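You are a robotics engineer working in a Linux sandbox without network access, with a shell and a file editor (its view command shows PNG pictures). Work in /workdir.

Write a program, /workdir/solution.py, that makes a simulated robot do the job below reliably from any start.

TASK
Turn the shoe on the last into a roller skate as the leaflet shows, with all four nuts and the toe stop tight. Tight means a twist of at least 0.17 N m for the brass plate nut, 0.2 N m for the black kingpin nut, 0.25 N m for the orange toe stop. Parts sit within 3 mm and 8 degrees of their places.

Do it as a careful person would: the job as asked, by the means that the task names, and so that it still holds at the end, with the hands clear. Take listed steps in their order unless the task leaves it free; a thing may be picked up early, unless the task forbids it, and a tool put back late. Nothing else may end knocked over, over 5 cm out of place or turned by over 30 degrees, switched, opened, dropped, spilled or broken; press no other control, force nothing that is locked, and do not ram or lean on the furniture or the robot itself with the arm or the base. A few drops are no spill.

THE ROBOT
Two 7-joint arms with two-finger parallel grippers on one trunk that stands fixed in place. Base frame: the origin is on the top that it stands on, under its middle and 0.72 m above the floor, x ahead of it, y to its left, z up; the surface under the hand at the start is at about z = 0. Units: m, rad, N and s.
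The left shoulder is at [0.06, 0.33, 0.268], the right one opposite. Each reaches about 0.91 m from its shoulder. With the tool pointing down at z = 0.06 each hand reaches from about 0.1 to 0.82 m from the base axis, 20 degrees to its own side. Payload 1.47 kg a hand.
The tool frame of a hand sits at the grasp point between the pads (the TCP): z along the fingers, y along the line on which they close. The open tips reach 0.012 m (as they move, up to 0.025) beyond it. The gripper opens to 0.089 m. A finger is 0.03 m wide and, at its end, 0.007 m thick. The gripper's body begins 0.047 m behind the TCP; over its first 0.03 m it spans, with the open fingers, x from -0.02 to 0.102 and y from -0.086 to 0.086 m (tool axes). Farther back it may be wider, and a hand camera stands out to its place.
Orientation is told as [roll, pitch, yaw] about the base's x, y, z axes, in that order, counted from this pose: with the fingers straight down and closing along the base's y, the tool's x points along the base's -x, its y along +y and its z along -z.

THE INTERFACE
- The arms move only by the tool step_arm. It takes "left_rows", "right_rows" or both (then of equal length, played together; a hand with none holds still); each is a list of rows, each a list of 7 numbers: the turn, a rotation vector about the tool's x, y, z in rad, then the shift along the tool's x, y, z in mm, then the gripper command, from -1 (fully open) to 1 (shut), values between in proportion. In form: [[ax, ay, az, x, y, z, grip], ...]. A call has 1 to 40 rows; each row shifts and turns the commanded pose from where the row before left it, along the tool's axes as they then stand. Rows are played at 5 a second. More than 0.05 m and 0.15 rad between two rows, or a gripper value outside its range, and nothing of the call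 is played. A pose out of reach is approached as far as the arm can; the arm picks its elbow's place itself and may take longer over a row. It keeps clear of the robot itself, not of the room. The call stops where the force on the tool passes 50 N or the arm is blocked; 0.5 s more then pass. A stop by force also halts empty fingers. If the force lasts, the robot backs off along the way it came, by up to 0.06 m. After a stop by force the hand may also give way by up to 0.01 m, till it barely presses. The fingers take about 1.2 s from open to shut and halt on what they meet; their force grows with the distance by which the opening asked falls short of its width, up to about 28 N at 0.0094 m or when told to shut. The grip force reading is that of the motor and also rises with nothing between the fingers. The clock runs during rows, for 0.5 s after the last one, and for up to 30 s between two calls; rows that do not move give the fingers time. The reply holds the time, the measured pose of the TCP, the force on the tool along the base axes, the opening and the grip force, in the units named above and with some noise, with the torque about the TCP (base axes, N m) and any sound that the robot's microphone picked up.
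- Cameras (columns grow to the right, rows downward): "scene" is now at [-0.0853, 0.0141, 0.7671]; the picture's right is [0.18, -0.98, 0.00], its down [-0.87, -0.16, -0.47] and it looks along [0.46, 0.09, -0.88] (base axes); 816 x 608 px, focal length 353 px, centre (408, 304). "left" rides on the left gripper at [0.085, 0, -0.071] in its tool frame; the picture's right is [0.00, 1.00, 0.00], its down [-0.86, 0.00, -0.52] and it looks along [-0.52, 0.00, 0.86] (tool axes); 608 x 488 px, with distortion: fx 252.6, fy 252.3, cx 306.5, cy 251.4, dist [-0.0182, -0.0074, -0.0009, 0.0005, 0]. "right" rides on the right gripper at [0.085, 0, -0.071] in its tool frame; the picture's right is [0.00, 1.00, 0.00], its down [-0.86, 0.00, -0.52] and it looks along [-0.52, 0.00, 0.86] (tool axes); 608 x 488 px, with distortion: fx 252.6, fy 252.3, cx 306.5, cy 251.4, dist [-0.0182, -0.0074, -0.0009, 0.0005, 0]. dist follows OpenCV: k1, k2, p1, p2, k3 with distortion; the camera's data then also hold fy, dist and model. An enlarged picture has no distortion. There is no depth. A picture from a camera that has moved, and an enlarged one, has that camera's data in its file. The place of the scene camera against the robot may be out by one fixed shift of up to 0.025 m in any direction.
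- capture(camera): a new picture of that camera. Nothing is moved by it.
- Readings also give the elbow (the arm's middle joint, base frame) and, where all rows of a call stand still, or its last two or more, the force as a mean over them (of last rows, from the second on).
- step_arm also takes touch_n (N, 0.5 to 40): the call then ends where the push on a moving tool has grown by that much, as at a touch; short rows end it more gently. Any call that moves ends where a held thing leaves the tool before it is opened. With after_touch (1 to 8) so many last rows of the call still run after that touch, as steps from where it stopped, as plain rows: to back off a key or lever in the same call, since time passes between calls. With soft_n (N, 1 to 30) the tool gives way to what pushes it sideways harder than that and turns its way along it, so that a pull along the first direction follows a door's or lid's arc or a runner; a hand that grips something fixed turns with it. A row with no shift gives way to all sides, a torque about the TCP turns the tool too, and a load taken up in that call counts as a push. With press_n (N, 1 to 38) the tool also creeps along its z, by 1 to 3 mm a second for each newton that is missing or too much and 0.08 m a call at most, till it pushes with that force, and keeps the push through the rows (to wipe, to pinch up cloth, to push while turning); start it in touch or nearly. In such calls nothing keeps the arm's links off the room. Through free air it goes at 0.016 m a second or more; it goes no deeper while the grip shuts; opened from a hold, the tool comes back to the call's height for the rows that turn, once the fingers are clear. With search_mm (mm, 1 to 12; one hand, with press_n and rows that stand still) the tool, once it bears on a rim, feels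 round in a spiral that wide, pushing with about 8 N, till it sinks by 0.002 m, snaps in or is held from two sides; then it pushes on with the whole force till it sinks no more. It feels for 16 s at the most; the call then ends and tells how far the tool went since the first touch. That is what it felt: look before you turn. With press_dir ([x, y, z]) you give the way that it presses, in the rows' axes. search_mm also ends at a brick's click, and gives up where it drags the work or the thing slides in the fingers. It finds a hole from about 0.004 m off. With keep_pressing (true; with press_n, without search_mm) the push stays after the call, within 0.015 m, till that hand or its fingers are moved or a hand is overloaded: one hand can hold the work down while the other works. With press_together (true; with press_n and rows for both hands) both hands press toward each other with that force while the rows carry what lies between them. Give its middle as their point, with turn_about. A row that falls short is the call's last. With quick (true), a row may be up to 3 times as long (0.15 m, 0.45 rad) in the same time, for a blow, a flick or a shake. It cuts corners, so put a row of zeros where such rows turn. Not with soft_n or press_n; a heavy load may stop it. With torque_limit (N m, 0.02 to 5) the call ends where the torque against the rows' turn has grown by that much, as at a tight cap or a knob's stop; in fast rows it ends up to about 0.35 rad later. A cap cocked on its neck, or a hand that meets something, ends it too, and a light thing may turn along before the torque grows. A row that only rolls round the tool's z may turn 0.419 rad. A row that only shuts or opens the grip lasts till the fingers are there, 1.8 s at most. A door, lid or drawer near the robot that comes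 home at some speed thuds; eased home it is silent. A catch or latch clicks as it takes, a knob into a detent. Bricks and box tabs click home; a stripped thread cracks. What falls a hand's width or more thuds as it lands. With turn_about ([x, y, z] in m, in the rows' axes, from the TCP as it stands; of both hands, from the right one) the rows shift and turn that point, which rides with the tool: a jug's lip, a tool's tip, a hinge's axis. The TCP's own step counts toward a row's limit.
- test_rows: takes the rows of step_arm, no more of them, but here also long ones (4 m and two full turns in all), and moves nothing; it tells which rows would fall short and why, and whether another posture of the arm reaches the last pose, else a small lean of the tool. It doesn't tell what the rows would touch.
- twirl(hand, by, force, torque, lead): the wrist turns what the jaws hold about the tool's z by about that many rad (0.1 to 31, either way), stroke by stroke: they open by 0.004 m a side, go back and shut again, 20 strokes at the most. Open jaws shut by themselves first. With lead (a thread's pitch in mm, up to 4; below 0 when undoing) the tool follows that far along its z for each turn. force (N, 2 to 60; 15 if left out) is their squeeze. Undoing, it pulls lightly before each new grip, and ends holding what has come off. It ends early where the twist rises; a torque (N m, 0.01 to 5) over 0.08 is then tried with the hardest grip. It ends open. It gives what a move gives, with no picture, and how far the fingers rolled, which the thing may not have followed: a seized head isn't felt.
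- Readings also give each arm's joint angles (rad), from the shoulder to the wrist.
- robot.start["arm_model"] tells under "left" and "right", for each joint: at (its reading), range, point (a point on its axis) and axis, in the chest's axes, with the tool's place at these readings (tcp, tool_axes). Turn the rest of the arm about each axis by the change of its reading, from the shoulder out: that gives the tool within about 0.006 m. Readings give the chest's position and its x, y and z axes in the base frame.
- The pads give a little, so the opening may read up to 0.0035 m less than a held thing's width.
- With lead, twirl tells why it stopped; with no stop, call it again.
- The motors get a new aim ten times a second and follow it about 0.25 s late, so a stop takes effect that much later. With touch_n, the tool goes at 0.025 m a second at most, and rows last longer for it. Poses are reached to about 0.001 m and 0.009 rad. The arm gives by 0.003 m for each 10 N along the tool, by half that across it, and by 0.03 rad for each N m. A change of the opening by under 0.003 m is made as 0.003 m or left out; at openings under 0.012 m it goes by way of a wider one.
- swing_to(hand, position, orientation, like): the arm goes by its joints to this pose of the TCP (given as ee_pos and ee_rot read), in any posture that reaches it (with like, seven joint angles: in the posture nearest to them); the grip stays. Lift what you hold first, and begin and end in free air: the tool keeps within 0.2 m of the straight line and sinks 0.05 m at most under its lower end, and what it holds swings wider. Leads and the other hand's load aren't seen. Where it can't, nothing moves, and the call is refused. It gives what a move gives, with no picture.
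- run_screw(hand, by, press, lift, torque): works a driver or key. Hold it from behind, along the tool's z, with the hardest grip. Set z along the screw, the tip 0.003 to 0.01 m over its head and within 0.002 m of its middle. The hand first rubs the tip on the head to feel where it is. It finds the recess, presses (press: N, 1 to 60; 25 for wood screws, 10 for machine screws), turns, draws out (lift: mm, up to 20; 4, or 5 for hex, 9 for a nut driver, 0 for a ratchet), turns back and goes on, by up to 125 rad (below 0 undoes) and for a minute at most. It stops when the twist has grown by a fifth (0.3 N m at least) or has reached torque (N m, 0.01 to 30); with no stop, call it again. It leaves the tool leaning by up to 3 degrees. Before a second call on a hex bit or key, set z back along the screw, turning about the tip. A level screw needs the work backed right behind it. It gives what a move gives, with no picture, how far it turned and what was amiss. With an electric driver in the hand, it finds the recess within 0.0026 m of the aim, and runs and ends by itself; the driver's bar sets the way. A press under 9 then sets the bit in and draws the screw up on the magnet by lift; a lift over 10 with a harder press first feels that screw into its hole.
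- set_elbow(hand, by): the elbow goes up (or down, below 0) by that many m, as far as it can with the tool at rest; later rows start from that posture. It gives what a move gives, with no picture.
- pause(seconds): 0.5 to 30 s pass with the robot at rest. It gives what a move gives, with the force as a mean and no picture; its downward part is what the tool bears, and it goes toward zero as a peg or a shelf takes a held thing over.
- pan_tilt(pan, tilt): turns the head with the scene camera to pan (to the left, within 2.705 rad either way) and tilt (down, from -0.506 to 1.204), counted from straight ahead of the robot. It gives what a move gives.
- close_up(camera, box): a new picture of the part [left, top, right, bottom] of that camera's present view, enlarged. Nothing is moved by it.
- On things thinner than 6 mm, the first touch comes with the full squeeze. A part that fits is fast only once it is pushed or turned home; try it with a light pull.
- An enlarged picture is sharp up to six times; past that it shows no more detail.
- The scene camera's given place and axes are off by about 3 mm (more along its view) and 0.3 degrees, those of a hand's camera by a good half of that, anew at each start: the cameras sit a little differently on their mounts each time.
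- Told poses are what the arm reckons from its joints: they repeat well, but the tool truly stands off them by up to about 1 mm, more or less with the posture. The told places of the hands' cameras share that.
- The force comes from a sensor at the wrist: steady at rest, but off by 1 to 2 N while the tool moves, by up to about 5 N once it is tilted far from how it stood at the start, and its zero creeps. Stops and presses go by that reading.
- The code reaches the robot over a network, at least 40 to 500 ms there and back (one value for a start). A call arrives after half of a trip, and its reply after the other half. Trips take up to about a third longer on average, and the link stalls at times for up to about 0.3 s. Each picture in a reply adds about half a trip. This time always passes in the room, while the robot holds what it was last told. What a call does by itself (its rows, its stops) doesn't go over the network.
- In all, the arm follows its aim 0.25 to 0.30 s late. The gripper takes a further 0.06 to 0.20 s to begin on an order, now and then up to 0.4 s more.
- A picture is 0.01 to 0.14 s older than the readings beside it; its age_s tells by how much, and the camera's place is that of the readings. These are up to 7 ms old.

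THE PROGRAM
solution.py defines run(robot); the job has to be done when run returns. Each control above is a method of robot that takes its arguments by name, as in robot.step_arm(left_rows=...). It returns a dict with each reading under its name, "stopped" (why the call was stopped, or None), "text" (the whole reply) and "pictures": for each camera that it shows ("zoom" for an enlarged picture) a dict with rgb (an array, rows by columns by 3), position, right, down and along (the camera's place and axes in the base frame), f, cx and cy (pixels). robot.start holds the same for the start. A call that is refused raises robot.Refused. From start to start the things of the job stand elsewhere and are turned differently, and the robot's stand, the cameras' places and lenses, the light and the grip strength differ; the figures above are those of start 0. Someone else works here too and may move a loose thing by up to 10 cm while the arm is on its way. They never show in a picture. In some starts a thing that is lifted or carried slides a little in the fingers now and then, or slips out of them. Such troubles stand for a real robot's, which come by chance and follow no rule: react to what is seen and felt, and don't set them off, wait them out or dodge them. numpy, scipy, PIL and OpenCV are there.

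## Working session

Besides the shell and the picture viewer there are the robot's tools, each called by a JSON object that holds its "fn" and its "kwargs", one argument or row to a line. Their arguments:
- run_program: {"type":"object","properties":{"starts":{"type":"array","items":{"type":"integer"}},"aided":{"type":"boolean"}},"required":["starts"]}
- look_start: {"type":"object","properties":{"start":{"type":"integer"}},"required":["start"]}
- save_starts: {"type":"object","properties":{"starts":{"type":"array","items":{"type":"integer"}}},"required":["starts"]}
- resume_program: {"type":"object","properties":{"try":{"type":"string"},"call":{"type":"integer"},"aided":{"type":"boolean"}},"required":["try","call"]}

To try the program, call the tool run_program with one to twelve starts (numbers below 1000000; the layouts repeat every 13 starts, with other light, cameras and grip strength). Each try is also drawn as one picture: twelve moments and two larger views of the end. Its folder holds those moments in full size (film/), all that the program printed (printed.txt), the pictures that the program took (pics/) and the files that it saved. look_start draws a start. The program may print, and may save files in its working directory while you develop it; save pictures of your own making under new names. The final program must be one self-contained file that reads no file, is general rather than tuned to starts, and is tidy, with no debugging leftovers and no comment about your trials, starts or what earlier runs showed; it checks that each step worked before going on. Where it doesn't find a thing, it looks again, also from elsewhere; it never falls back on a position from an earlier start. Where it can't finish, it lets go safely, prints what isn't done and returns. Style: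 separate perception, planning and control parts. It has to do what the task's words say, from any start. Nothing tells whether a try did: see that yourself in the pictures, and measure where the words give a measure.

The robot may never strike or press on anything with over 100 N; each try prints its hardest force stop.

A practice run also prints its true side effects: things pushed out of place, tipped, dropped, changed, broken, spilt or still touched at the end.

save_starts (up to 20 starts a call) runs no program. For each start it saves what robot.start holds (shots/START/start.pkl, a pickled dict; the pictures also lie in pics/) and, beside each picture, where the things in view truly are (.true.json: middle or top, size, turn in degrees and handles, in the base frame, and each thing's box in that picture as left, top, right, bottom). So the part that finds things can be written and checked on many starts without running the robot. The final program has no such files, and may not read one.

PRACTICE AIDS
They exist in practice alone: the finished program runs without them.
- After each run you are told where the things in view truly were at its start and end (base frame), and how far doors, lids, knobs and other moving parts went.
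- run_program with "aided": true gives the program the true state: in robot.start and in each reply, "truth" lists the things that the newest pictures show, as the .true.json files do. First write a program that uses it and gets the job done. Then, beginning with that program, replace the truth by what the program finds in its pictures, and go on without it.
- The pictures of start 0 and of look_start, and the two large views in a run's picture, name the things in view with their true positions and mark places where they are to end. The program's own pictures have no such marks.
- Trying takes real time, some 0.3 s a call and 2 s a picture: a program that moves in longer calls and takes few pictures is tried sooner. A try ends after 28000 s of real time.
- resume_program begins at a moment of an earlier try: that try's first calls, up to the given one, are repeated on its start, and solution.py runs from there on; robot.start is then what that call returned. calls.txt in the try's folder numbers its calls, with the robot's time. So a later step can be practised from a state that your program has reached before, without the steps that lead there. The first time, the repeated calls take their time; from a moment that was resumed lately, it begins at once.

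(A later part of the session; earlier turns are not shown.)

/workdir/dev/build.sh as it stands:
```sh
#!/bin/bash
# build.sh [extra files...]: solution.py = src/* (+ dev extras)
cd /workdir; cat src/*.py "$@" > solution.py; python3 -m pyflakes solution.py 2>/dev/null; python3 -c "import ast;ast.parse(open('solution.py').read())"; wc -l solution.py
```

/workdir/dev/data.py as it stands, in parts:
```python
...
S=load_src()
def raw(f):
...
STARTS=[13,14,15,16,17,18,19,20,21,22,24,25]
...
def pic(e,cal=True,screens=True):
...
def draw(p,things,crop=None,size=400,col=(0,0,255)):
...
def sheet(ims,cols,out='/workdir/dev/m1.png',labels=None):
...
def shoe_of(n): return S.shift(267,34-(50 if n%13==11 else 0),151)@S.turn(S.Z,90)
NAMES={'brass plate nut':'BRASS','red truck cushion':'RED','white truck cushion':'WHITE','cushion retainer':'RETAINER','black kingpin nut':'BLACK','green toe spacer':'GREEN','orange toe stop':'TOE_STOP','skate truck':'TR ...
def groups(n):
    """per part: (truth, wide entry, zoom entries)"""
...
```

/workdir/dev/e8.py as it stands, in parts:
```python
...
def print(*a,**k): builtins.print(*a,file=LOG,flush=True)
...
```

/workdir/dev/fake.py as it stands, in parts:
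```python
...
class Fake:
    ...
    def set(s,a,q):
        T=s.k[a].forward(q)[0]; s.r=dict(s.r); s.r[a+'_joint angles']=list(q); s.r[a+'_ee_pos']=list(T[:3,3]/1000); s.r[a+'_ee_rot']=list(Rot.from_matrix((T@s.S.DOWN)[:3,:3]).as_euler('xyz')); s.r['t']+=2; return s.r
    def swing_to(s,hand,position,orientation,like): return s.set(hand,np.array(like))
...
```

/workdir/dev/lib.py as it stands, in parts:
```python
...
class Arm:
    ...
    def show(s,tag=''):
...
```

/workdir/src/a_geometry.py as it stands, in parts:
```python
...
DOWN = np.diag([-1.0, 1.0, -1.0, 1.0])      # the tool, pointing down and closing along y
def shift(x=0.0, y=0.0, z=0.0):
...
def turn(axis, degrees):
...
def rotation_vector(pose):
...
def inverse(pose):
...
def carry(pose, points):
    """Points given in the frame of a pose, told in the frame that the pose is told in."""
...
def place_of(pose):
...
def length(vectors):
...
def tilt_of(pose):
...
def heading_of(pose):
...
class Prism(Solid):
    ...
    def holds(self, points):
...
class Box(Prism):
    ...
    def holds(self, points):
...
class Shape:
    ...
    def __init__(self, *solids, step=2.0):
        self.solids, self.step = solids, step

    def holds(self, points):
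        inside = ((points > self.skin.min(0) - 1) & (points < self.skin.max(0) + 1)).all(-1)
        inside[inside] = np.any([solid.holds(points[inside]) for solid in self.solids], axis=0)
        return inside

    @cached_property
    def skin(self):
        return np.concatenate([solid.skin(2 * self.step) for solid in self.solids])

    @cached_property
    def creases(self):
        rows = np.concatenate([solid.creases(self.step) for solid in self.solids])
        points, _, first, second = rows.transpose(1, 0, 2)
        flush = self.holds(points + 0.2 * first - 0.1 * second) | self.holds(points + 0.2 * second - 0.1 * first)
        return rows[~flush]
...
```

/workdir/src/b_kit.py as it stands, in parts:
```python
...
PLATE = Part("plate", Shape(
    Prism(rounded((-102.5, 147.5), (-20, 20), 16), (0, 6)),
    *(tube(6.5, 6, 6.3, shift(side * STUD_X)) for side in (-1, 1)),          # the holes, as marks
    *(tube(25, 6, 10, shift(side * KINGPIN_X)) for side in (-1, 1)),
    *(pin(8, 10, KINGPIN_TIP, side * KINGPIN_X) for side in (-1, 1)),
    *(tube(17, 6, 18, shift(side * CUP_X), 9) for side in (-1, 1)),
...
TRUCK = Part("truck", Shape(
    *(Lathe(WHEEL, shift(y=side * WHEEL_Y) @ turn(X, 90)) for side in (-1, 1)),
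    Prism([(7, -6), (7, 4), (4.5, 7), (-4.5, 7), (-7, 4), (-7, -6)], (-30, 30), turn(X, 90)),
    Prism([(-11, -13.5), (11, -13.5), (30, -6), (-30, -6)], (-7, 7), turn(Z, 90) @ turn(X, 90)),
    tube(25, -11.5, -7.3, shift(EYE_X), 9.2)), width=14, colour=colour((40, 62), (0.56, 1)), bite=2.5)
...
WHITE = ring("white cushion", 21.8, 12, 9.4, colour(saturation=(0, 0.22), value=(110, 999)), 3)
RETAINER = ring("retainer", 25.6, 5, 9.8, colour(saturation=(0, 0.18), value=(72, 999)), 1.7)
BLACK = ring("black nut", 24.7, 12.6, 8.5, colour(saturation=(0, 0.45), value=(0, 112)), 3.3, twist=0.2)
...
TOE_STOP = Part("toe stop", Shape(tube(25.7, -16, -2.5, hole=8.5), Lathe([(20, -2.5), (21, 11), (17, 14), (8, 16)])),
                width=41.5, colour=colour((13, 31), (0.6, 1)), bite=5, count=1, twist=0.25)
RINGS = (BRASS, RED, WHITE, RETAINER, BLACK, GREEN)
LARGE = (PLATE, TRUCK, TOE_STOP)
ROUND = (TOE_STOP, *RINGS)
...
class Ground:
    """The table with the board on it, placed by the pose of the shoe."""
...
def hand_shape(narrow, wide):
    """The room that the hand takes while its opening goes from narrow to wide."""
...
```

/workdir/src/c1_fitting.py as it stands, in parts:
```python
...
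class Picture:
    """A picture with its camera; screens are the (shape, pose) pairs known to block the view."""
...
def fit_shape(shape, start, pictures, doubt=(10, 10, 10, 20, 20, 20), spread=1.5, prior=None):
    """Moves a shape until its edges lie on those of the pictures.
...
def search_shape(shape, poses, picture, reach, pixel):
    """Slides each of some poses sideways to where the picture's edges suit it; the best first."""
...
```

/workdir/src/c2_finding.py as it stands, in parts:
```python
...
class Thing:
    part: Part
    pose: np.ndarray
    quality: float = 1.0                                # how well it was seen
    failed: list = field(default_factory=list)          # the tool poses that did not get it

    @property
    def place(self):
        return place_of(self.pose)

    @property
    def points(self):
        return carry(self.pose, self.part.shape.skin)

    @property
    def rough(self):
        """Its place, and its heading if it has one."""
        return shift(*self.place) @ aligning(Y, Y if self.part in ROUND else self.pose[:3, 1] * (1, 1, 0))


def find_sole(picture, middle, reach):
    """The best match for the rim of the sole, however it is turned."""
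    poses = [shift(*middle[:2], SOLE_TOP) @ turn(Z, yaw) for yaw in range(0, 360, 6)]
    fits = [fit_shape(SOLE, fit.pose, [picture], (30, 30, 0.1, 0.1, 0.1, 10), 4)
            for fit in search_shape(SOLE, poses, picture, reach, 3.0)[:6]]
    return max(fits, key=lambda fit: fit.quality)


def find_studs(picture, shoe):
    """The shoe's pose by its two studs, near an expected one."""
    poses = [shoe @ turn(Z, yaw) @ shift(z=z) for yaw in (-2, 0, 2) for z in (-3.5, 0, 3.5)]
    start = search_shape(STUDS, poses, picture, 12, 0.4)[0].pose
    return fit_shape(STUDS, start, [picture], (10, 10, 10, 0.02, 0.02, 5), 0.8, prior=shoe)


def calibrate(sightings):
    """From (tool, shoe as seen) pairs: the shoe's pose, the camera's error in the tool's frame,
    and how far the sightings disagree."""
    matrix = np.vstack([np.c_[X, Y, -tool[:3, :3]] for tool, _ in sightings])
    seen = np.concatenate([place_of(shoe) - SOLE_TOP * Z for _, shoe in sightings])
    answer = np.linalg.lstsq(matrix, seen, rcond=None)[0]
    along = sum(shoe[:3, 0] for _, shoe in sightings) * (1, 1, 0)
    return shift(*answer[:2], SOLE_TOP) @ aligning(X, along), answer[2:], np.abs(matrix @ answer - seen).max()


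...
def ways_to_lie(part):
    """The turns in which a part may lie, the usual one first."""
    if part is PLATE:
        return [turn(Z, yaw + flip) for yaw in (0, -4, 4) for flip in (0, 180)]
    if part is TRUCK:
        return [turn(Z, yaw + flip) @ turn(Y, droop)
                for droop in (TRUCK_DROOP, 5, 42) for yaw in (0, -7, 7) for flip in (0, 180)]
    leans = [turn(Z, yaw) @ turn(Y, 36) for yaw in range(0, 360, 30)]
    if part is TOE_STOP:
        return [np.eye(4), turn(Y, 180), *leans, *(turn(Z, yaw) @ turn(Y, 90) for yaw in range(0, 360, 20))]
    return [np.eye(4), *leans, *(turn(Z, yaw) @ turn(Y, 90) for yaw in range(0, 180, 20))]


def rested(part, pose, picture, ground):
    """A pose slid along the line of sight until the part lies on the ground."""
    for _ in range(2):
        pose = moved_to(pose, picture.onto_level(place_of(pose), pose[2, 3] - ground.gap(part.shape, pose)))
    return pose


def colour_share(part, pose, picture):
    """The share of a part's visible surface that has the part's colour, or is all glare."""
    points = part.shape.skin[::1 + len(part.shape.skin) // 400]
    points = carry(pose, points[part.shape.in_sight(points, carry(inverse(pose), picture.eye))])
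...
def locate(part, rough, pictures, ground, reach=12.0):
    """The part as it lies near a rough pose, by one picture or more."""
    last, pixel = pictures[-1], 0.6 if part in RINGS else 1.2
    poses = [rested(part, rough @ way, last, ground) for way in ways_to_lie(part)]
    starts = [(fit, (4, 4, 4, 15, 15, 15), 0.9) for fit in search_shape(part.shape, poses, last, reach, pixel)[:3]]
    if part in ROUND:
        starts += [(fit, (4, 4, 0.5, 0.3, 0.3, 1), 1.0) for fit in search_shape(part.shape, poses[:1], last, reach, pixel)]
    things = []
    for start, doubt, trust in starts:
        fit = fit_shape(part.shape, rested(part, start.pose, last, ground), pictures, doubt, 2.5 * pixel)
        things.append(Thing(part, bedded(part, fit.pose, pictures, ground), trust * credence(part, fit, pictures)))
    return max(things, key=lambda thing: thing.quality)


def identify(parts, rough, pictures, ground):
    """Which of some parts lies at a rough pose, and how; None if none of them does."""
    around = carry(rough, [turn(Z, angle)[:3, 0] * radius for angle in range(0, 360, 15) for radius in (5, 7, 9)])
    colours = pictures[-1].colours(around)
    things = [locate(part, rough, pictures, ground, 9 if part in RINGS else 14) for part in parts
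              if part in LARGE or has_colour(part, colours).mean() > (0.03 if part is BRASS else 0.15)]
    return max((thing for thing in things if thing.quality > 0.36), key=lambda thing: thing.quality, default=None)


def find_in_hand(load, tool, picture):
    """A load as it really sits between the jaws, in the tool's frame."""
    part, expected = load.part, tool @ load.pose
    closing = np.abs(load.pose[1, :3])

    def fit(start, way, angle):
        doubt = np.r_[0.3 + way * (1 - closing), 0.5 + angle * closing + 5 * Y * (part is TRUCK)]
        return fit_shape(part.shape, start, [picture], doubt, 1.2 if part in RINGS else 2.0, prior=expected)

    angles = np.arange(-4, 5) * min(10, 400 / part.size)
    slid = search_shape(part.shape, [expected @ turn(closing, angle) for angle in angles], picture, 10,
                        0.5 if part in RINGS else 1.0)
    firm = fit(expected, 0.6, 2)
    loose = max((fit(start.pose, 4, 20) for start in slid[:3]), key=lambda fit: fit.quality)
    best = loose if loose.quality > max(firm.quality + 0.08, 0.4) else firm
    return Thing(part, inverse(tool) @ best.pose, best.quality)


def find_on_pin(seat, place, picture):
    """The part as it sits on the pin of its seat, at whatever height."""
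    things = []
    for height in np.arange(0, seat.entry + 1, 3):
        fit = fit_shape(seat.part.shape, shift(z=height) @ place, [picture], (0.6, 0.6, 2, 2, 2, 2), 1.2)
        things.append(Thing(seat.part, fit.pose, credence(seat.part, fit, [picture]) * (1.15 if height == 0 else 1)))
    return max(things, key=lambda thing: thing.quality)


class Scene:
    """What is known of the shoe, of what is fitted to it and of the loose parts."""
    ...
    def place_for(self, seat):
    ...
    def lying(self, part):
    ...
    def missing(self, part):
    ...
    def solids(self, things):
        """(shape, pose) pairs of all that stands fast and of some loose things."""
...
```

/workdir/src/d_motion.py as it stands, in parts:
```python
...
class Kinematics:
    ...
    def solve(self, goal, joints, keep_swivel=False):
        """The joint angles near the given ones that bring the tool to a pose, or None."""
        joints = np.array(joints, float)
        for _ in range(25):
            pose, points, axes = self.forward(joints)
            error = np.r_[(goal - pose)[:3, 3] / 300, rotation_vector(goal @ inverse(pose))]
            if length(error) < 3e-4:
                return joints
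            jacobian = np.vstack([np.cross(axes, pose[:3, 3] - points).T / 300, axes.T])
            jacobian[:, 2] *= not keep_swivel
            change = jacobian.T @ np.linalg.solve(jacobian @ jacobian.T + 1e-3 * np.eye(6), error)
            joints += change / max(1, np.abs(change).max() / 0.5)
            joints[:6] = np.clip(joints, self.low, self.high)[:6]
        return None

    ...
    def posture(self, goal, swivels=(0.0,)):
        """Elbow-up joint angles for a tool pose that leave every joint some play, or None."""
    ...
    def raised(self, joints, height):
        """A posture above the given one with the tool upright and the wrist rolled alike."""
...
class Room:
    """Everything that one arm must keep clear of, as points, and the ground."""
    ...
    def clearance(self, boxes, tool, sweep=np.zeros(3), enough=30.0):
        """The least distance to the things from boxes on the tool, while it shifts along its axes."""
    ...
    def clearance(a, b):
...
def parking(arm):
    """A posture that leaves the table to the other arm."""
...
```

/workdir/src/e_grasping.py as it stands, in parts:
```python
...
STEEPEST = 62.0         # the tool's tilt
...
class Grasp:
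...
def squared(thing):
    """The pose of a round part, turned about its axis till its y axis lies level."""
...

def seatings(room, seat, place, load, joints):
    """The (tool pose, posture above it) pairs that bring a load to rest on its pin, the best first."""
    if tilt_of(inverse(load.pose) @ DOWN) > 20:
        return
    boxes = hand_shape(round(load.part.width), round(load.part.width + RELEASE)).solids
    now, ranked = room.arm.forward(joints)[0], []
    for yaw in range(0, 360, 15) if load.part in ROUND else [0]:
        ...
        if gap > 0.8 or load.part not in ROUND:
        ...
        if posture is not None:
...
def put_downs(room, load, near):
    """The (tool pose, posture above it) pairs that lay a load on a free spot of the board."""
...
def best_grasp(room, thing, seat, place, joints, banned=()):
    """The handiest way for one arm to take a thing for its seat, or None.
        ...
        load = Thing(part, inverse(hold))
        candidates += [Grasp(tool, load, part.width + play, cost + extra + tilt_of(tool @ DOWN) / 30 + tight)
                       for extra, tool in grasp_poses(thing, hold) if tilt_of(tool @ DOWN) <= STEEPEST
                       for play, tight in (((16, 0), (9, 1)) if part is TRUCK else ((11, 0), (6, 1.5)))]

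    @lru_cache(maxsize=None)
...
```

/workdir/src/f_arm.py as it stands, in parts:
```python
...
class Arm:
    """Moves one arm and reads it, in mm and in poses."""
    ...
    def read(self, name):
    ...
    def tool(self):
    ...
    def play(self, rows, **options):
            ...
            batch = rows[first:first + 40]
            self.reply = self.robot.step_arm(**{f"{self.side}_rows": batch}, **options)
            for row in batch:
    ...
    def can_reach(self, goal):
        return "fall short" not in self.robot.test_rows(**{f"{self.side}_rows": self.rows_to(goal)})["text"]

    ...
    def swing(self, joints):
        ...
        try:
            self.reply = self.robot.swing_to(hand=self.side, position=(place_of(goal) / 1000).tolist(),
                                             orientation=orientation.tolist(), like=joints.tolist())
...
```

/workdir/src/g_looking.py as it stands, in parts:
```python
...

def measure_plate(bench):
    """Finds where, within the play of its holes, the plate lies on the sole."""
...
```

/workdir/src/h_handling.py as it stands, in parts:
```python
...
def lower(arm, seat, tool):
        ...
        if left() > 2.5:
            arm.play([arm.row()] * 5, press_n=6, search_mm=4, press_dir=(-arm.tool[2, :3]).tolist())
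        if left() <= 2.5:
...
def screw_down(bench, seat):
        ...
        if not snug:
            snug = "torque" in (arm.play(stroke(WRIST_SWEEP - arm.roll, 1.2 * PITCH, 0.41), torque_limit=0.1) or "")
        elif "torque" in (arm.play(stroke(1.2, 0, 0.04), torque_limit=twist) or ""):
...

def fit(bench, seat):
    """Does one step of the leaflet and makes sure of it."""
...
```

```bash
cd /workdir; sed -i 's/^def fit(bench, seat):/def do_step(bench, seat):/; s/^            fit(bench, seat)/            do_step(bench, seat)/' src/h_handling.py
cat > dev/t_plan.py <<'E'
from data import *
from fake import Fake
np.set_printoptions(precision=1,suppress=True,linewidth=190)
F='/workdir/dev/poses.pkl'
if not os.path.exists(F):
    P={}
    for n in STARTS:
        g=S.Ground(shoe_of(n)); P[n]=[]
        for t,w,zs in groups(n):
            part=getattr(S,NAMES[t['name']]); c=np.array(t['centre'])*1000
            rough=S.shift(*c)@S.turn(S.Z,0 if part in S.ROUND else t['yaw'])
            th=S.locate(part,rough,[pic(e) for e in zs],g)
            P[n].append((NAMES[t['name']],th.pose,th.quality))
    pickle.dump(P,open(F,'wb'))
P=pickle.load(open(F,'rb'))
only=[int(a) for a in sys.argv[1:]] or STARTS
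for n in only:
    r=Fake(S,n%13); arms=[S.Arm(r,s) for s in ('left','right')]
    sc=S.Scene(shoe_of(n),[a.kinematics.shoulder for a in arms]); sc.loose=[S.Thing(getattr(S,k),T,q) for k,T,q in P[n]]
    print('LAYOUT',n%13,len(sc.loose))
    for seat in S.LEAFLET:
        if not sc.lying(seat.part): sc.fitted.append(seat); continue
        th=sc.lying(seat.part)[0]; out=[]; t0=time.time()
        for a in sorted(arms,key=lambda a:abs(a.kinematics.shoulder[1]-th.place[1])):
            room=S.Room(a.kinematics,sc.ground,sc.solids([x for x in sc.loose if x is not th]))
            q=a.kinematics.raised(a.kinematics.posture(S.shift(*th.place[:2],320)@S.DOWN) if 0 else S.parking(a.kinematics),320)
            g=S.best_grasp(room,th,seat,sc.place_for(seat),q)
            if g is None: out.append(a.side+' none'); continue
            s=next(S.seatings(room,seat,sc.place_for(seat),g.load,q),None)
            d='direct' if s else 'put' if next(S.put_downs(room,g.load,th.place),None) else 'STUCK'
            hand=S.hand_shape(round(th.part.width),round(g.opening))
            out.append(f"{a.side[0]} c{g.cost:.1f} tilt{S.tilt_of(g.tool@S.DOWN):.0f} lean{S.tilt_of(S.inverse(g.load.pose)@S.DOWN):.0f} at{g.load.place} op{g.opening:.0f} gap{room.clearance(hand.solids,g.tool):.1f} {d}"+(f" sg{room.clearance(S.hand_shape(round(th.part.width),round(th.part.width+6)).solids,s[0]):.1f}" if s else ''))
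            if g.cost<5: break
        if len(out)>1 or S.tilt_of(th.pose)>1 and th.part is not S.TRUCK or n==only[0] or g.cost>2.5: print(' ',seat.name[:14],th.place,f'{S.tilt_of(th.pose):.0f}',' | '.join(out),f'{time.time()-t0:.1f}s')
        sc.loose.remove(th); sc.fitted.append(seat)
E
cd dev; time python3 t_plan.py
```

```text
LAYOUT 0 15
  plate [412.2  30.4  21.6] 0 l c0.5 tilt0 lean0 at[14.   0.  24.6] op51 gap19.1 direct sg1.0 0.1s
  brass nut at t [176.1 221.   17.8] 6 l c16.1 tilt40 lean45 at[-10.    0.   23.2] op32 gap14.0 put | r c1.6 tilt2 lean8 at[ 3.   0.  21.2] op32 gap9.0 direct sg5.8 10.9s
  brass nut at t [221.6 366.7  17. ] 0 l c3.9 tilt15 lean15 at[ 3.   0.  23.2] op32 gap22.3 direct sg6.0 5.3s
  red cushion at [346.5 457.7  17. ] 0 l c0.2 tilt0 lean0 at[ 3.   0.  21.6] op35 gap28.5 direct sg4.0 0.7s
  red cushion at [221.2 477.9  17. ] 0 l c0.2 tilt0 lean0 at[ 3.   0.  21.6] op35 gap30.0 direct sg4.0 0.7s
  truck at the h [ 438.1 -354.6   35.1] 22 r c1.1 tilt22 lean0 at[-14.    0.   22.2] op30 gap30.0 direct sg1.8 0.1s
  truck at the t [ 364.2 -179.1   37.9] 24 r c1.2 tilt24 lean0 at[14.   0.  22.2] op30 gap30.0 direct sg1.8 0.1s
  white cushion  [360.3 132.9  17. ] 0 l c4.4 tilt15 lean15 at[ 3.   0.  23.7] op33 gap5.8 direct sg3.2 6.8s
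  white cushion  [347.2 223.9  17. ] 0 l c1.0 tilt0 lean0 at[-4.   0.  21.7] op33 gap8.3 direct sg3.6 1.1s
  retainer at th [287.5 369.8  21. ] 0 l c1.1 tilt8 lean8 at[ 3.   0.  19.9] op37 gap4.2 direct sg2.0 1.3s
  retainer at th [287.6 431.8  21. ] 0 l c1.0 tilt8 lean8 at[ 3.   0.  19.9] op37 gap4.2 direct sg2.0 1.1s
  black nut at t [280.2 228.8  17.3] 0 l c4.9 tilt15 lean15 at[ 3.   0.  23.3] op36 gap3.7 direct sg8.6 5.6s
  black nut at t [285.6 313.8  17.3] 0 l c0.3 tilt0 lean0 at[ 3.   0.  21.3] op36 gap11.2 direct sg8.5 0.7s
  green spacer [ 453.9 -177.3   16. ] 0 r c0.4 tilt0 lean0 at[ 3.   0.  22.2] op33 gap30.0 direct sg2.3 1.0s
  toe stop [ 239.7 -264.5   27. ] 0 r c-0.1 tilt8 lean8 at[ 1.9  0.  23.4] op52 gap27.7 direct sg6.3 0.7s
LAYOUT 1 15
  plate [412.4  60.8  21.7] 1 l c0.5 tilt1 lean0 at[14.   0.  24.6] op51 gap16.5 direct sg1.0 0.0s
  brass nut at t [360.4 180.3  17. ] 0 l c3.3 tilt8 lean8 at[-4.   0.  23.2] op32 gap8.1 direct sg7.5 3.7s
  red cushion at [477.2 359.4  11.4] 32 l c1.4 tilt32 lean0 at[ 3.   0.  21.6] op35 gap30.0 direct sg4.0 0.8s
  truck at the t [ 205.8 -199.7   37.9] 24 right none | l c4.2 tilt8 lean0 at[14.   0.  22.2] op30 gap30.0 direct sg1.8 0.3s
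  white cushion  [474.7  14.   11.8] 44 l c2.5 tilt36 lean8 at[ 3.   0.  21.7] op33 gap30.0 direct sg2.7 1.5s
  white cushion  [181.9 292.4  17. ] 0 l c12.6 tilt30 lean30 at[10.   0.  23.7] op33 gap10.6 put | r c1.3 tilt0 lean0 at[-4.   0.  21.7] op33 gap9.6 direct sg3.6 8.9s
  black nut at t [474.6 238.   12.8] 41 l c1.8 tilt41 lean0 at[ 3.   0.  21.3] op36 gap30.0 direct sg6.0 0.8s
  black nut at t [180.9 238.4  17.3] 0 l c12.7 tilt30 lean30 at[10.   0.  23.3] op36 gap16.4 put | r c0.7 tilt0 lean0 at[ 3.   0.  21.3] op36 gap8.2 direct sg6.0 9.0s
LAYOUT 2 15
  brass nut at t [363.1 484.2  10.4] 89 l c12.8 tilt59 lean30 at[-10.    0.   18.2] op32 gap30.0 put | right none 1.7s
  red cushion at [202.  292.5  17. ] 0 l c3.5 tilt15 lean15 at[ 3.   0.  23.6] op35 gap30.0 direct sg4.4 5.0s
  truck at the t [ 271.6 -176.3   37.9] 1 r c3.4 tilt1 lean0 at[14.  -0.  22.2] op23 gap2.3 direct sg1.8 0.1s
LAYOUT 3 15
  plate [411.3  60.9  23.5] 1 l c0.5 tilt1 lean0 at[-14.    0.   24.6] op51 gap18.5 direct sg1.0 0.0s
  truck at the t [ 317.9 -263.2   38. ] 24 r c3.8 tilt8 lean0 at[14.  -0.  22.2] op30 gap25.5 direct sg1.8 0.1s
  black nut at t [175.9 310.9  17.3] 0 l c12.6 tilt30 lean30 at[10.   0.  23.3] op36 gap21.4 put | r c2.5 tilt8 lean8 at[ 3.   0.  21.3] op36 gap9.4 direct sg8.3 7.5s
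  green spacer [ 210.9 -216.    16. ] 0 r c2.5 tilt8 lean8 at[ 3.   0.  24.2] op33 gap30.0 direct sg2.7 4.1s
LAYOUT 4 15
  brass nut at t [228.7 306.6  17. ] 0 l c3.9 tilt15 lean15 at[ 3.   0.  23.2] op32 gap8.1 direct sg7.1 5.5s
  brass nut at t [184.  321.5  17. ] 0 l c12.6 tilt30 lean30 at[10.   0.  23.2] op32 gap18.3 put | r c1.9 tilt0 lean0 at[-10.    0.   21.2] op32 gap13.6 direct sg4.9 8.7s
  white cushion  [213.8 250.7  17. ] 0 l c4.4 tilt15 lean15 at[ 3.   0.  23.7] op33 gap5.4 direct sg3.2 6.2s
LAYOUT 5 15
  brass nut at t [477.1  75.1  11. ] 37 l c2.3 tilt29 lean8 at[ 3.   0.  21.2] op32 gap30.0 direct sg5.8 1.2s
  red cushion at [484.4 393.7  11.9] 89 l c15.8 tilt44 lean45 at[-4.   0.  23.6] op35 gap30.0 put | right none 2.0s
  red cushion at [235.5 478.8  12.2] 39 l c1.6 tilt39 lean0 at[ 3.   0.  21.6] op35 gap25.8 direct sg4.0 0.8s
  truck at the t [ 261.6 -175.    38.1] 24 r c2.6 tilt24 lean0 at[-14.   -0.   22.2] op30 gap4.6 direct sg1.8 0.1s
  white cushion  [175.3 102.4  17. ] 0 l c4.2 tilt15 lean15 at[-4.   0.  21.7] op33 gap9.8 direct sg1.9 6.5s
LAYOUT 6 15
  red cushion at [366.3 151.8  17. ] 0 l c3.6 tilt15 lean15 at[ 3.   0.  23.6] op35 gap10.0 direct sg4.4 4.3s
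  truck at the t [ 273.2 -175.8   38.3] 2 r c3.3 tilt2 lean0 at[-14.   -0.   22.2] op23 gap2.8 direct sg1.8 0.1s
  white cushion  [293.7 235.1  17. ] 0 l c3.4 tilt8 lean8 at[-4.   0.  23.7] op33 gap6.9 direct sg4.0 5.2s
  black nut at t [196.3 360.7  17.3] 0 l c12.5 tilt30 lean30 at[10.   0.  23.3] op36 gap22.2 put | r c1.9 tilt0 lean0 at[-10.    0.   21.3] op36 gap27.6 direct sg4.2 11.7s
LAYOUT 7 15
  plate [412.5  60.1  21.5] 1 l c0.5 tilt1 lean0 at[14.   0.  24.6] op51 gap17.0 direct sg1.0 0.1s
  brass nut at t [172.6 194.1  17. ] 0 l c16.9 tilt45 lean45 at[-10.    0.   23.2] op32 gap28.7 put | r c1.6 tilt0 lean0 at[-4.   0.  21.2] op32 gap7.2 direct sg6.6 11.8s
  truck at the t [ 230.3 -340.7   38. ] 17 right none | l c1.2 tilt17 lean0 at[-14.    0.   22.2] op30 gap9.1 direct sg1.8 0.3s
  white cushion  [198.4 276.2  17. ] 0 l c3.6 tilt15 lean15 at[ 3.   0.  23.7] op33 gap28.5 direct sg3.2 6.4s
LAYOUT 8 15
  brass nut at t [175.3 154.5  17. ] 0 l c13.6 tilt30 lean30 at[10.   0.  23.2] op32 gap9.4 put | right none 19.7s
  red cushion at [172.6 -42.7  17. ] 0 r c2.9 tilt8 lean8 at[-4.   0.  21.6] op35 gap10.1 direct sg3.3 3.3s
  truck at the t [ 325.4 -148.2   38. ] 24 r c5.3 tilt0 lean0 at[-14.    0.   22.2] op30 gap16.0 direct sg1.8 | l c5.4 tilt0 lean0 at[-14.    0.   22.2] op30 gap16.0 direct sg1.8 0.2s
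  black nut at t [476.8 208.8  12.3] 90 l c20.3 tilt30 lean60 at[-10.    0.   23.3] op36 gap26.7 put | r c23.4 tilt33 lean60 at[-10.    0.   23.3] op36 gap30.0 put 3.8s
  black nut at t [176.6 260.9  17.3] 0 l c12.6 tilt30 lean30 at[10.   0.  23.3] op36 gap14.5 put | r c0.7 tilt0 lean0 at[ 3.   0.  21.3] op36 gap11.5 direct sg6.0 9.2s
  toe stop [ 240.7 -436.6   16. ] 180 r c30.1 tilt60 lean120 at[-3.1  0.  16.4] op52 gap30.0 put | l c32.6 tilt45 lean135 at[-4.3  0.  14.8] op52 gap24.6 put 5.4s
LAYOUT 9 15
  brass nut at t [477.  140.9  11. ] 37 l c2.9 tilt37 lean0 at[10.   0.  21.2] op32 gap16.5 direct sg4.3 2.2s
  brass nut at t [303.9 231.3  17. ] 0 l c4.0 tilt8 lean8 at[-4.   0.  23.2] op32 gap5.7 direct sg5.7 5.6s
  truck at the h [ 320.5 -332.3   38.1] 24 r c3.7 tilt8 lean0 at[14.  -0.  22.2] op30 gap27.0 direct sg1.8 0.1s
  white cushion  [182.1 230.3  17. ] 0 l c12.7 tilt30 lean30 at[10.   0.  23.7] op33 gap11.1 put | r c0.7 tilt0 lean0 at[ 3.   0.  21.7] op33 gap10.6 direct sg3.6 9.7s
  black nut at t [216.2 301.3  17.3] 0 l c3.5 tilt15 lean15 at[ 3.   0.  23.3] op36 gap30.0 direct sg8.6 5.5s
  black nut at t [211.1 420.   17.3] 0 l c2.5 tilt8 lean8 at[ 3.   0.  23.3] op36 gap16.7 direct sg8.6 3.4s
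LAYOUT 11 15
  plate [412.   13.1  22.9] 1 l c0.6 tilt1 lean0 at[-14.    0.   24.6] op51 gap18.9 direct sg1.0 0.1s
  brass nut at t [195.6 205.4  17. ] 0 l c2.7 tilt8 lean8 at[ 3.   0.  23.2] op32 gap9.4 direct sg4.0 3.6s
  brass nut at t [205.6 247.1  17. ] 0 l c4.0 tilt15 lean15 at[ 3.   0.  23.2] op32 gap19.7 direct sg6.0 8.1s
  red cushion at [196.5 308.4  17. ] 0 l c12.6 tilt30 lean30 at[10.   0.  23.6] op35 gap23.7 put | r c0.7 tilt0 lean0 at[ 3.   0.  21.6] op35 gap13.5 direct sg4.0 15.3s
  truck at the h [ 285.1 -287.7   37.9] 24 r c2.6 tilt16 lean0 at[14.   0.  22.2] op30 gap8.9 direct sg1.8 0.1s
  truck at the t [ 217.1 -193.    38. ] 24 right none | l c7.6 tilt0 lean0 at[-14.   -0.   22.2] op23 gap4.5 direct sg1.8 0.4s
  white cushion  [274.7 438.2  10.8] 90 l c12.9 tilt60 lean30 at[-10.    0.   18.7] op33 gap26.4 put | right none 2.5s
  black nut at t [284.4 188.7  17.3] 0 l c3.1 tilt8 lean8 at[-4.   0.  23.3] op36 gap7.9 direct sg8.6 6.0s
LAYOUT 12 15
  plate [410.8  60.1  22. ] 1 l c0.9 tilt1 lean0 at[14.   0.  24.6] op51 gap7.0 direct sg1.0 0.1s
  red cushion at [359.2  29.2  17. ] 0 l c3.2 tilt8 lean8 at[-4.   0.  23.6] op35 gap8.7 direct sg5.2 6.0s
  white cushion  [196.9 322.6  17. ] 0 l c12.6 tilt30 lean30 at[10.   0.  23.7] op33 gap17.2 put | r c0.7 tilt0 lean0 at[ 3.   0.  21.7] op33 gap11.2 direct sg3.6 17.5s
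  black nut at t [198.  236.2  17.3] 0 l c13.1 tilt30 lean30 at[10.   0.  23.3] op36 gap6.7 put | r c0.7 tilt0 lean0 at[ 3.   0.  21.3] op36 gap11.0 direct sg8.5 13.8s
real	7m48.688s
user	7m29.714s
sys	0m1.490s
```

```bash
cd /workdir; ls runs/011_start3/pics | grep png | tr '\n' ' '; cat > dev/t_hand.py <<'E'
from data import *
np.set_printoptions(precision=1,suppress=True,linewidth=190)
fs=sorted(glob.glob('/workdir/runs/011_start3/pics/*.png'))
for f in fs[3:]:
    d=json.load(open(f[:-4]+'.json')); print(f[-14:],np.array(d['position'])*1000,round(d['f']))
E
cd dev; python3 t_hand.py
```

```text
000_left.png 000_right.png 000_scene.png 007_zoom.png 018_zoom.png 020_zoom.png 026_left.png 027_zoom.png 029_left.png 030_zoom.png 033_left.png 034_zoom.png 040_zoom.png 051_zoom.png 054_zoom.png 057_zoom.png 064_zoom.png 071_right.png 072_zoom.png 079_zoom.png 082_zoom.png 085_zoom.png 092_zoom.png 105_zoom.png 107_zoom.png 111_zoom.png 116_zoom.png 127_zoom.png 129_zoom.png 132_zoom.png 137_zoom.png 150_zoom.png 152_zoom.png 161_zoom.png 173_zoom.png 182_zoom.png 201_zoom.png s/007_zoom.png [411.2 -39.9 145.1] 1154
s/018_zoom.png [268.  -36.8 267.8] 652
s/020_zoom.png [266.2 -35.7 245.6] 651
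s/026_left.png [267.6 -34.4 339.8] 253
s/027_zoom.png [267.6 -34.4 339.9] 831
s/029_left.png [352.6  50.9 339.3] 253
s/030_zoom.png [352.6  50.9 339.3] 819
s/033_left.png [267.4 135.8 339.2] 253
s/034_zoom.png [267.4 135.8 339.2] 808
s/040_zoom.png [464.1  90.9 140.2] 1122
s/051_zoom.png [ 267.1 -109.   312.4] 1313
s/054_zoom.png [ 267.5 -109.1  262. ] 1314
s/057_zoom.png [ 268.1 -108.6  349.9] 1144
s/064_zoom.png [ 337.1 -360.6  162.2] 1246
/071_right.png [ 336.4 -359.3  172.2] 253
s/072_zoom.png [ 336.4 -359.3  172.1] 652
s/079_zoom.png [167.6 -47.5 321.4] 652
s/082_zoom.png [167.7 -47.5 304.3] 652
s/085_zoom.png [167.6 -47.9 385. ] 977
s/092_zoom.png [433.7 312.  140.8] 1116
s/105_zoom.png [266.   61.4 312.5] 1313
s/107_zoom.png [267.   60.6 279.2] 1319
s/111_zoom.png [266.9  60.9 349.9] 1102
s/116_zoom.png [372.6 369.8 143.9] 1142
s/127_zoom.png [266.7  62.3 307.4] 1314
s/129_zoom.png [267.2  61.7 286.7] 1314
s/132_zoom.png [266.7  63.  349.6] 1102
s/137_zoom.png [402.5 456.4 141.2] 1126
s/150_zoom.png [267.2  61.1 314. ] 1313
s/152_zoom.png [267.6  61.8 302.5] 1313
s/161_zoom.png [274.3  61.2 300. ] 1313
s/173_zoom.png [273.4  60.3 295.8] 1313
s/182_zoom.png [348.2 -51.8 293. ] 1313
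s/201_zoom.png [ 300.3 -102.1  362.2] 1212
```

```bash
cd /workdir; cat > dev/t_hand.py <<'E'
from data import *
np.set_printoptions(precision=1,suppress=True,linewidth=190)
def tool_of(d):
    R=np.array([d['right'],d['down'],d['along']]); L=np.array([[0,1,0],[-0.855,0,-0.519],[-0.519,0,0.855]])
    T=np.eye(4); T[:3,:3]=R.T@L; T[:3,3]=np.array(d['position'])*1000-T[:3,:3]@S.CAMERA_PLACE; return T
ims=[];lab=[]
for k in ('072','079','082'):
    d=raw(f'/workdir/runs/011_start3/pics/{k}_zoom.png'); T=tool_of(d); p=S.Picture(d,screens=[(S.hand_shape(15,15),T)])
    out=[]
    for c,h in S.holds(S.TRUCK):
        for a in (0,8,16,24):
            f=S.fit_shape(S.TRUCK.shape,T@S.inverse(h)@S.turn(S.Y,a),[p],(2,3,3,3,10,3),2.5); out.append((f.quality,len(out),f.pose,h))
    q,_,P,h=max(out); rel=h@S.inverse(T)@P
    print(k,round(q,2),rel[:3,3],np.degrees(S.rotation_vector(rel)),h[:3,3]); ims.append(draw(p,[(S.TRUCK.shape,P)])); lab.append(k)
sheet(ims,3,labels=lab)
E
cd dev; python3 t_hand.py
```

```text
072 0.71 [-1.4  1.1  0.4] [ 0.1 17.9 -0.1] [ 0.  14.  22.2]
079 0.74 [-1.5  1.1 -0.6] [ 0.  10.1 -0.1] [ 0.  14.  22.2]
082 0.72 [-1.4  1.1 -0.5] [-0.3  5.5 -0.2] [ 0.  14.  22.2]
```

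View /workdir/dev/m1.png

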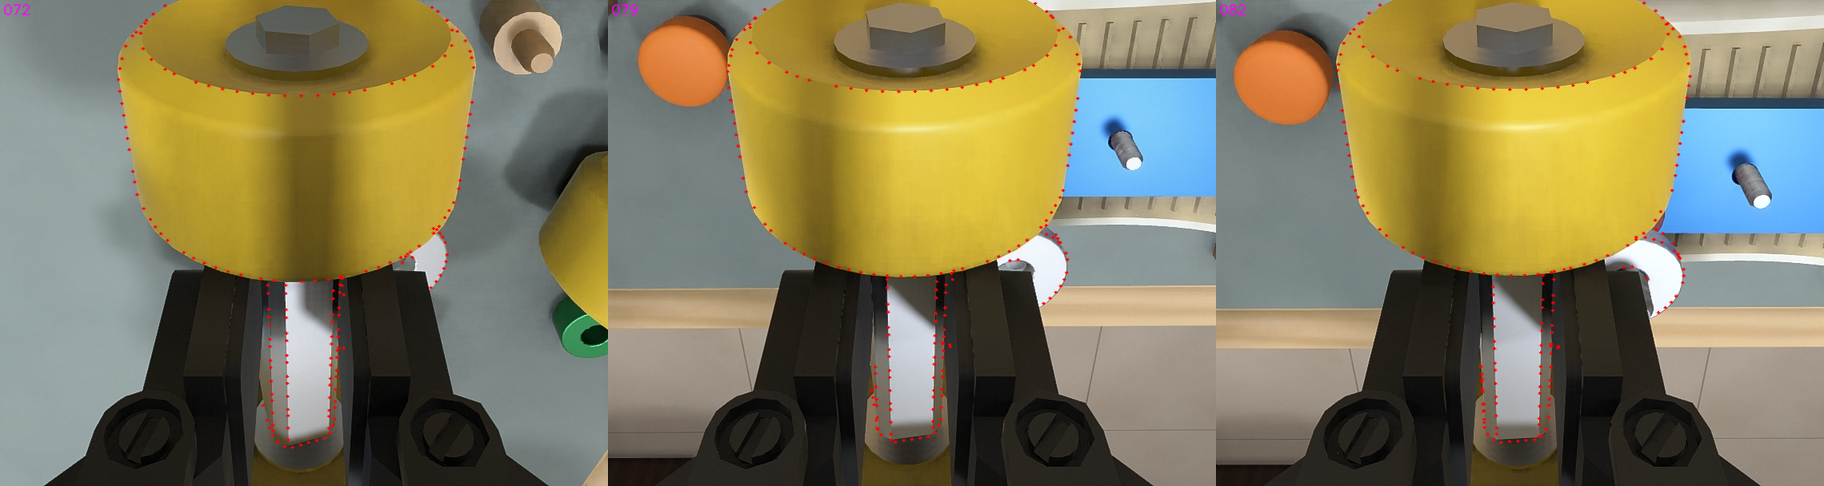

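```bash
cd /workdir; python3 - <<'E'
p='src/e_grasping.py'; s=open(p).read()
a=s.index('    if part is TRUCK:\n        return [(0.0, shift(y=side'); b=s.index('def seatings')
s=s[:a]+'''    if part is TRUCK:
        return [(roll / 4, turn(Y, -roll) @ shift(y=side * 14) @ turn(Z, yaw) @ tool())
                for roll in (0, 8, 16, 24) for side in (-1, 1) for yaw in (-90, 90)]
    waist, most = (8, 165) if part is TOE_STOP else (0, 90)
    return [(abs(lean) / 10 + off_centre + off_depth, shift(z=waist) @ turn(Y, lean) @ tool(aside, short))
            for lean in (*range(-most, most + 1, 15), -8, 8)
            for aside, off_centre in ((3, 0), (-4, 0.6), (10, 1.2), (-10, 1.2))
            for short, off_depth in ((0, 0), (2, 1), (-3, 0))[:3 if abs(lean) > 20 else 2]]


def grasp_poses(thing, hold):
    """The tool poses at which shutting the jaws gives a hold."""
    if thing.part not in ROUND:
        return [thing.pose @ hold]
    pose = squared(thing)
    return [pose @ turn(Z, yaw) @ hold for yaw in range(0, 360, 15)]


'''+s[b:]
s=s.replace("@ DOWN) > 20:","@ DOWN) > (20 if load.part in ROUND else 11):")
s=s.replace('''        candidates += [Grasp(tool, load, part.width + play, cost + extra + tilt_of(tool @ DOWN) / 30 + tight)
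                       for extra, tool in grasp_poses(thing, hold) if tilt_of(tool @ DOWN) <= STEEPEST
                       for play, tight in (((16, 0), (9, 1)) if part is TRUCK else ((11, 0), (6, 1.5)))]
''','''        for tool in grasp_poses(thing, hold):
            tilt = tilt_of(tool @ DOWN)
            candidates += [Grasp(tool, load, part.width + play, cost + tilt / 30 + 3 * abs(tool[2, 1]) + tight)
                           for play, tight in ((12, 0), (7, 1.5)) if tilt <= STEEPEST]
''')
open(p,'w').write(s)
p='src/b_kit.py'; s=open(p).read()
s=s.replace("value=(72, 999)), 1.7)","value=(72, 999)), 3.2)")
s=s.replace('''    @property
    def size(self):''','''    @cached_property
    def size(self):''')
open(p,'w').write(s)
p='src/c2_finding.py'; s=open(p).read()
s=s.replace('''    if part in ROUND:
        starts += [(fit, (4, 4, 0.5, 0.3, 0.3, 1), 1.0) for fit in search_shape(part.shape, poses[:1], last, reach, pixel)]
''','''    if part is not TRUCK:
        flat = search_shape(part.shape, poses[:1] if part in ROUND else poses, last, reach, pixel)[:2]
        starts += [(fit, (4, 4, 0.5, 0.2, 0.2, 3), 1.0) for fit in flat]
''')
open(p,'w').write(s)
p='src/d_motion.py'; s=open(p).read()
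s=s.replace('''        joints = np.array(joints, float)
        for _ in range(25):
''','''        joints, least = np.array(joints, float), np.inf
        for count in range(25):
''')
s=s.replace('''                return joints
            jacobian =''','''                return joints
            if count > 5 and length(error) > 0.9 * least:
                break
            least = length(error)
            jacobian =''')
open(p,'w').write(s)
E
cat > dev/debug.py <<'E'


# ---------------------------------------------------------------- DEV ONLY
import builtins, time, traceback
np.set_printoptions(precision=1, suppress=True, linewidth=200)
LOG = open('log.txt', 'w'); STATE = dict(t=0, n=0, truth=[], bench=None)
def log(*a): builtins.print(f"[{STATE['n']} {STATE['t']:.0f}]", *a, file=LOG, flush=True)
def print(*a):
    log('##', *a)
    if 'done' != str(a[0])[-4:]: builtins.print(f"{STATE['t']:.0f}", *a)
TRUE_NAMES = {'brass nut':'brass plate nut','red cushion':'red truck cushion','white cushion':'white truck cushion','retainer':'cushion retainer','black nut':'black kingpin nut','green spacer':'green toe spacer','toe stop':'orange toe stop','truck':'skate truck','plate':'blue skate plate'}
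def true_of(part, pose):
    c = carry(pose, (22.5, 0, 28.5) if part is PLATE else (5, 0, 0) if part is TRUCK else (0, 0, 0))
    ts = [t for t in STATE['truth'] if t['name'] == TRUE_NAMES[part.name]]
    if not ts: return ''
    t = min(ts, key=lambda t: length(1000 * np.array(t['centre']) - c))
    return f"ERR {c - 1000 * np.array(t['centre'])} true tilt {t['tilt']} yaw {t['yaw']}"
def brief(th): return 'None' if th is None else f"{th.part.name} {th.place} tilt {tilt_of(th.pose):.0f} hd {heading_of(th.pose):.0f} q {th.quality:.2f} {true_of(th.part, th.pose)}"
class Proxy:
    def __init__(s, r): s.r = r; s.start = r.start; s.Refused = r.Refused
    def __getattr__(s, name):
        f = getattr(s.r, name)
        def call(**k):
            STATE['n'] += 1
            try: r = f(**k)
            except s.Refused as e: log('  .', name, 'REFUSED', str(e)[:200]); raise
            if r.get('truth'): STATE['truth'] = r['truth']
            if 't' in r and r['t'] is not None: STATE['t'] = float(r['t'])
            if name in ('step_arm', 'swing_to'):
                side = k.get('hand') or ('left' if 'left_rows' in k else 'right')
                o = {a: (np.round(b, 2) if a != 'press_dir' else '') for a, b in k.items() if a in ('touch_n', 'press_n', 'torque_limit')}
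                extra = [l[:170] for l in r['text'].split('\n') if not l.startswith(('left', 'right', 't:', 'chest', 'head', 'stopped', 'truth')) and l.strip()]
                log('  .', name[:5], side[0], len(k.get(side + '_rows', [])), ' '.join(f'{a[:3]}{b}' for a, b in o.items()), 1000 * np.array(r[side + '_ee_pos']), np.degrees(r[side + '_ee_rot']).round(), 'F', np.array(r[side + '_ft_force']), 'Tz', r[side + '_wrist_torque'][2], 'w', round(1000 * r[side + '_grip_width'], 1), 'j7', round(r[side + '_joint angles'][6], 2), (r['stopped'] or '')[:90].replace('stopped in row', 'STOP').replace('the force on the tool changed by as much as was asked', 'touch'), *extra)
            elif name == 'test_rows':
                if 'every row is in reach' not in r['text']: log('  . test', r['text'][:250])
            else: log('  .', name, k.get('box', ''))
            return r
        return call
def spy(name, show):
    f = globals()[name]
    def g(*a, **k):
        t = time.process_time(); r = f(*a, **k); log(name, show(r, *a), f'cpu {time.process_time() - t:.1f}'); return r
    globals()[name] = g
def rel(a, b):
    d = inverse(a) @ b; return f"{d[:3, 3]} {np.degrees(rotation_vector(d))}"
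spy('identify', lambda r, parts, rough, pics, g: f"{len(parts)} at {place_of(rough)} x{len(pics)} -> {brief(r)}")
spy('find_sole', lambda r, *a: f"{place_of(r.pose)} {heading_of(r.pose):.1f} q {r.quality:.2f}")
spy('find_studs', lambda r, *a: f"{place_of(r.pose)} {heading_of(r.pose):.1f} q {r.quality:.2f}")
spy('calibrate', lambda r, *a: f"{place_of(r[0])} {heading_of(r[0]):.2f} cam {r[1]} dis {r[2]:.2f}")
spy('find_in_hand', lambda r, load, tool, p: f"{r.part.name} was {load.place} now {r.place} change {rel(load.pose, r.pose)} q {r.quality:.2f} {true_of(r.part, tool @ r.pose)}")
spy('find_on_pin', lambda r, seat, place, p: f"{seat.name} {rel(place, r.pose)} q {r.quality:.2f} {true_of(r.part, r.pose)}")
spy('best_grasp', lambda r, room, th, *a: f"{'L' if room.arm.shoulder[1] > 0 else 'R'} {th.part.name} " + ('None' if r is None else f"c {r.cost:.1f} at {place_of(r.tool)} tilt {tilt_of(r.tool @ DOWN):.0f} lean {tilt_of(inverse(r.load.pose) @ DOWN):.0f} held {r.load.place} op {r.opening:.0f}"))
spy('measure_plate', lambda r, b: f"{place_of(b.scene.plate)} {heading_of(b.scene.plate):.2f}")
spy('search', lambda r, b, parts: f"{len(b.scene.loose)} known; missing {[p.name for p in (*LARGE, *RINGS) if b.scene.missing(p)]}")
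spy('lower', lambda r, arm, seat, tool: f"{seat.name} off {place_of(arm.tool) - place_of(tool)}")
_run = run
def run(robot):
    try: _run(Proxy(robot))
    except Exception: log(traceback.format_exc()); builtins.print(traceback.format_exc()[-900:])
    builtins.print('end', STATE['t'], 'cpu', round(time.process_time()))
E
dev/build.sh dev/debug.py; cd dev; rm poses.pkl; timeout 550 python3 t_plan.py 14 16 21 24 2>&1 | grep -v "tilt8 lean8\|tilt15 lean15"
```

```text
1905 solution.py
LAYOUT 1 15
  plate [412.3  61.5  21. ] 0 l c0.5 tilt0 lean0 at[14.   0.  24.6] op52 gap17.8 direct sg1.0 0.1s
  brass nut at t [364.5 296.8  17. ] 0 l c0.3 tilt0 lean0 at[ 3.   0.  21.2] op33 gap30.0 direct sg7.5 0.6s
  red cushion at [477.2 359.4  11.4] 32 l c1.4 tilt32 lean0 at[ 3.   0.  21.6] op36 gap30.0 direct sg4.0 0.3s
  red cushion at [332.3 434.4  17. ] 0 l c0.2 tilt0 lean0 at[ 3.   0.  21.6] op36 gap9.8 direct sg4.0 0.4s
  truck at the h [ 271.7 -361.6   37.5] 4 r c0.6 tilt4 lean0 at[14.  -0.  22.2] op26 gap27.6 direct sg1.8 0.1s
  truck at the t [ 205.8 -199.7   37.9] 24 right none | l c11.0 tilt8 lean16 at[14.  -0.  22.2] op26 gap30.0 put 0.6s
  white cushion  [474.7  14.   11.8] 44 l c2.5 tilt36 lean8 at[ 3.   0.  21.7] op34 gap30.0 direct sg2.7 0.8s
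  white cushion  [181.9 292.4  17. ] 0 l c12.6 tilt30 lean30 at[10.   0.  23.7] op34 gap10.4 put | r c1.3 tilt0 lean0 at[-4.   0.  21.7] op34 gap9.1 direct sg3.6 9.9s
  retainer at th [287.4 368.5  21. ] 0 l c1.4 tilt0 lean0 at[ 3.   0.  21.4] op38 gap4.5 direct sg2.1 0.9s
  retainer at th [287.6 430.5  21. ] 0 l c1.4 tilt0 lean0 at[ 3.   0.  21.4] op38 gap4.5 direct sg2.1 1.1s
  black nut at t [474.6 238.   12.8] 41 l c1.8 tilt41 lean0 at[ 3.   0.  21.3] op37 gap30.0 direct sg6.0 0.3s
  black nut at t [180.9 238.4  17.3] 0 l c12.7 tilt30 lean30 at[10.   0.  23.3] op37 gap15.9 put | r c0.7 tilt0 lean0 at[ 3.   0.  21.3] op37 gap8.2 direct sg6.0 9.7s
  green spacer [ 455.3 -201.    16. ] 0 r c0.4 tilt0 lean0 at[ 3.   0.  22.2] op34 gap30.0 direct sg2.3 0.8s
  toe stop [ 388.  -339.8   27. ] 0 r c0.3 tilt0 lean0 at[ 3.   0.  26.4] op54 gap30.0 direct sg4.6 0.7s
LAYOUT 3 15
  truck at the t [ 317.9 -263.2   38. ] 24 r c10.7 tilt8 lean16 at[14.   0.  22.2] op26 gap27.2 put | l c2.7 tilt24 lean0 at[-14.    0.   22.2] op26 gap30.0 direct sg1.8 0.5s
LAYOUT 8 15
  brass nut at t [175.3 154.5  17. ] 0 l c13.6 tilt30 lean30 at[10.   0.  23.2] op33 gap9.1 put | right none 12.3s
  truck at the t [ 325.4 -148.2   38. ] 24 r c12.4 tilt0 lean24 at[-14.    0.   22.2] op26 gap16.0 put | l c12.6 tilt0 lean24 at[-14.    0.   22.2] op26 gap16.0 put 0.4s
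  black nut at t [476.8 208.8  12.3] 90 l c20.3 tilt30 lean60 at[-10.    0.   23.3] op37 gap26.7 put | r c22.7 tilt33 lean60 at[-10.    0.   23.3] op37 gap30.0 put 3.0s
  black nut at t [176.6 261.   17.3] 0 l c12.6 tilt30 lean30 at[10.   0.  23.3] op37 gap14.2 put | r c0.7 tilt0 lean0 at[ 3.   0.  21.3] op37 gap11.5 direct sg6.0 4.7s
  toe stop [ 240.7 -436.6   16. ] 180 r c30.1 tilt60 lean120 at[-3.1  0.  16.4] op54 gap30.0 put | l c32.6 tilt45 lean135 at[-4.3  0.  14.8] op54 gap24.6 put 3.3s
LAYOUT 11 15
  red cushion at [196.5 308.4  17. ] 0 l c12.6 tilt30 lean30 at[10.   0.  23.6] op36 gap23.4 put | r c0.7 tilt0 lean0 at[ 3.   0.  21.6] op36 gap13.5 direct sg4.0 6.5s
  truck at the h [ 285.1 -287.7   37.9] 24 r c3.8 tilt16 lean8 at[14.   0.  22.2] op26 gap10.5 direct sg1.9 0.2s
  truck at the t [ 217.1 -193.    38. ] 24 right none | l c14.2 tilt0 lean24 at[-14.   -0.   22.2] op26 gap4.5 put 0.5s
  white cushion  [274.7 438.2  10.8] 90 l c13.8 tilt60 lean30 at[-10.    0.   21.7] op34 gap29.2 put | right none 1.8s
```

```bash
cd /workdir; echo "del LEAFLET[1:]" > dev/x_short.py; dev/build.sh dev/debug.py dev/x_short.py
```

```text
1906 solution.py
```

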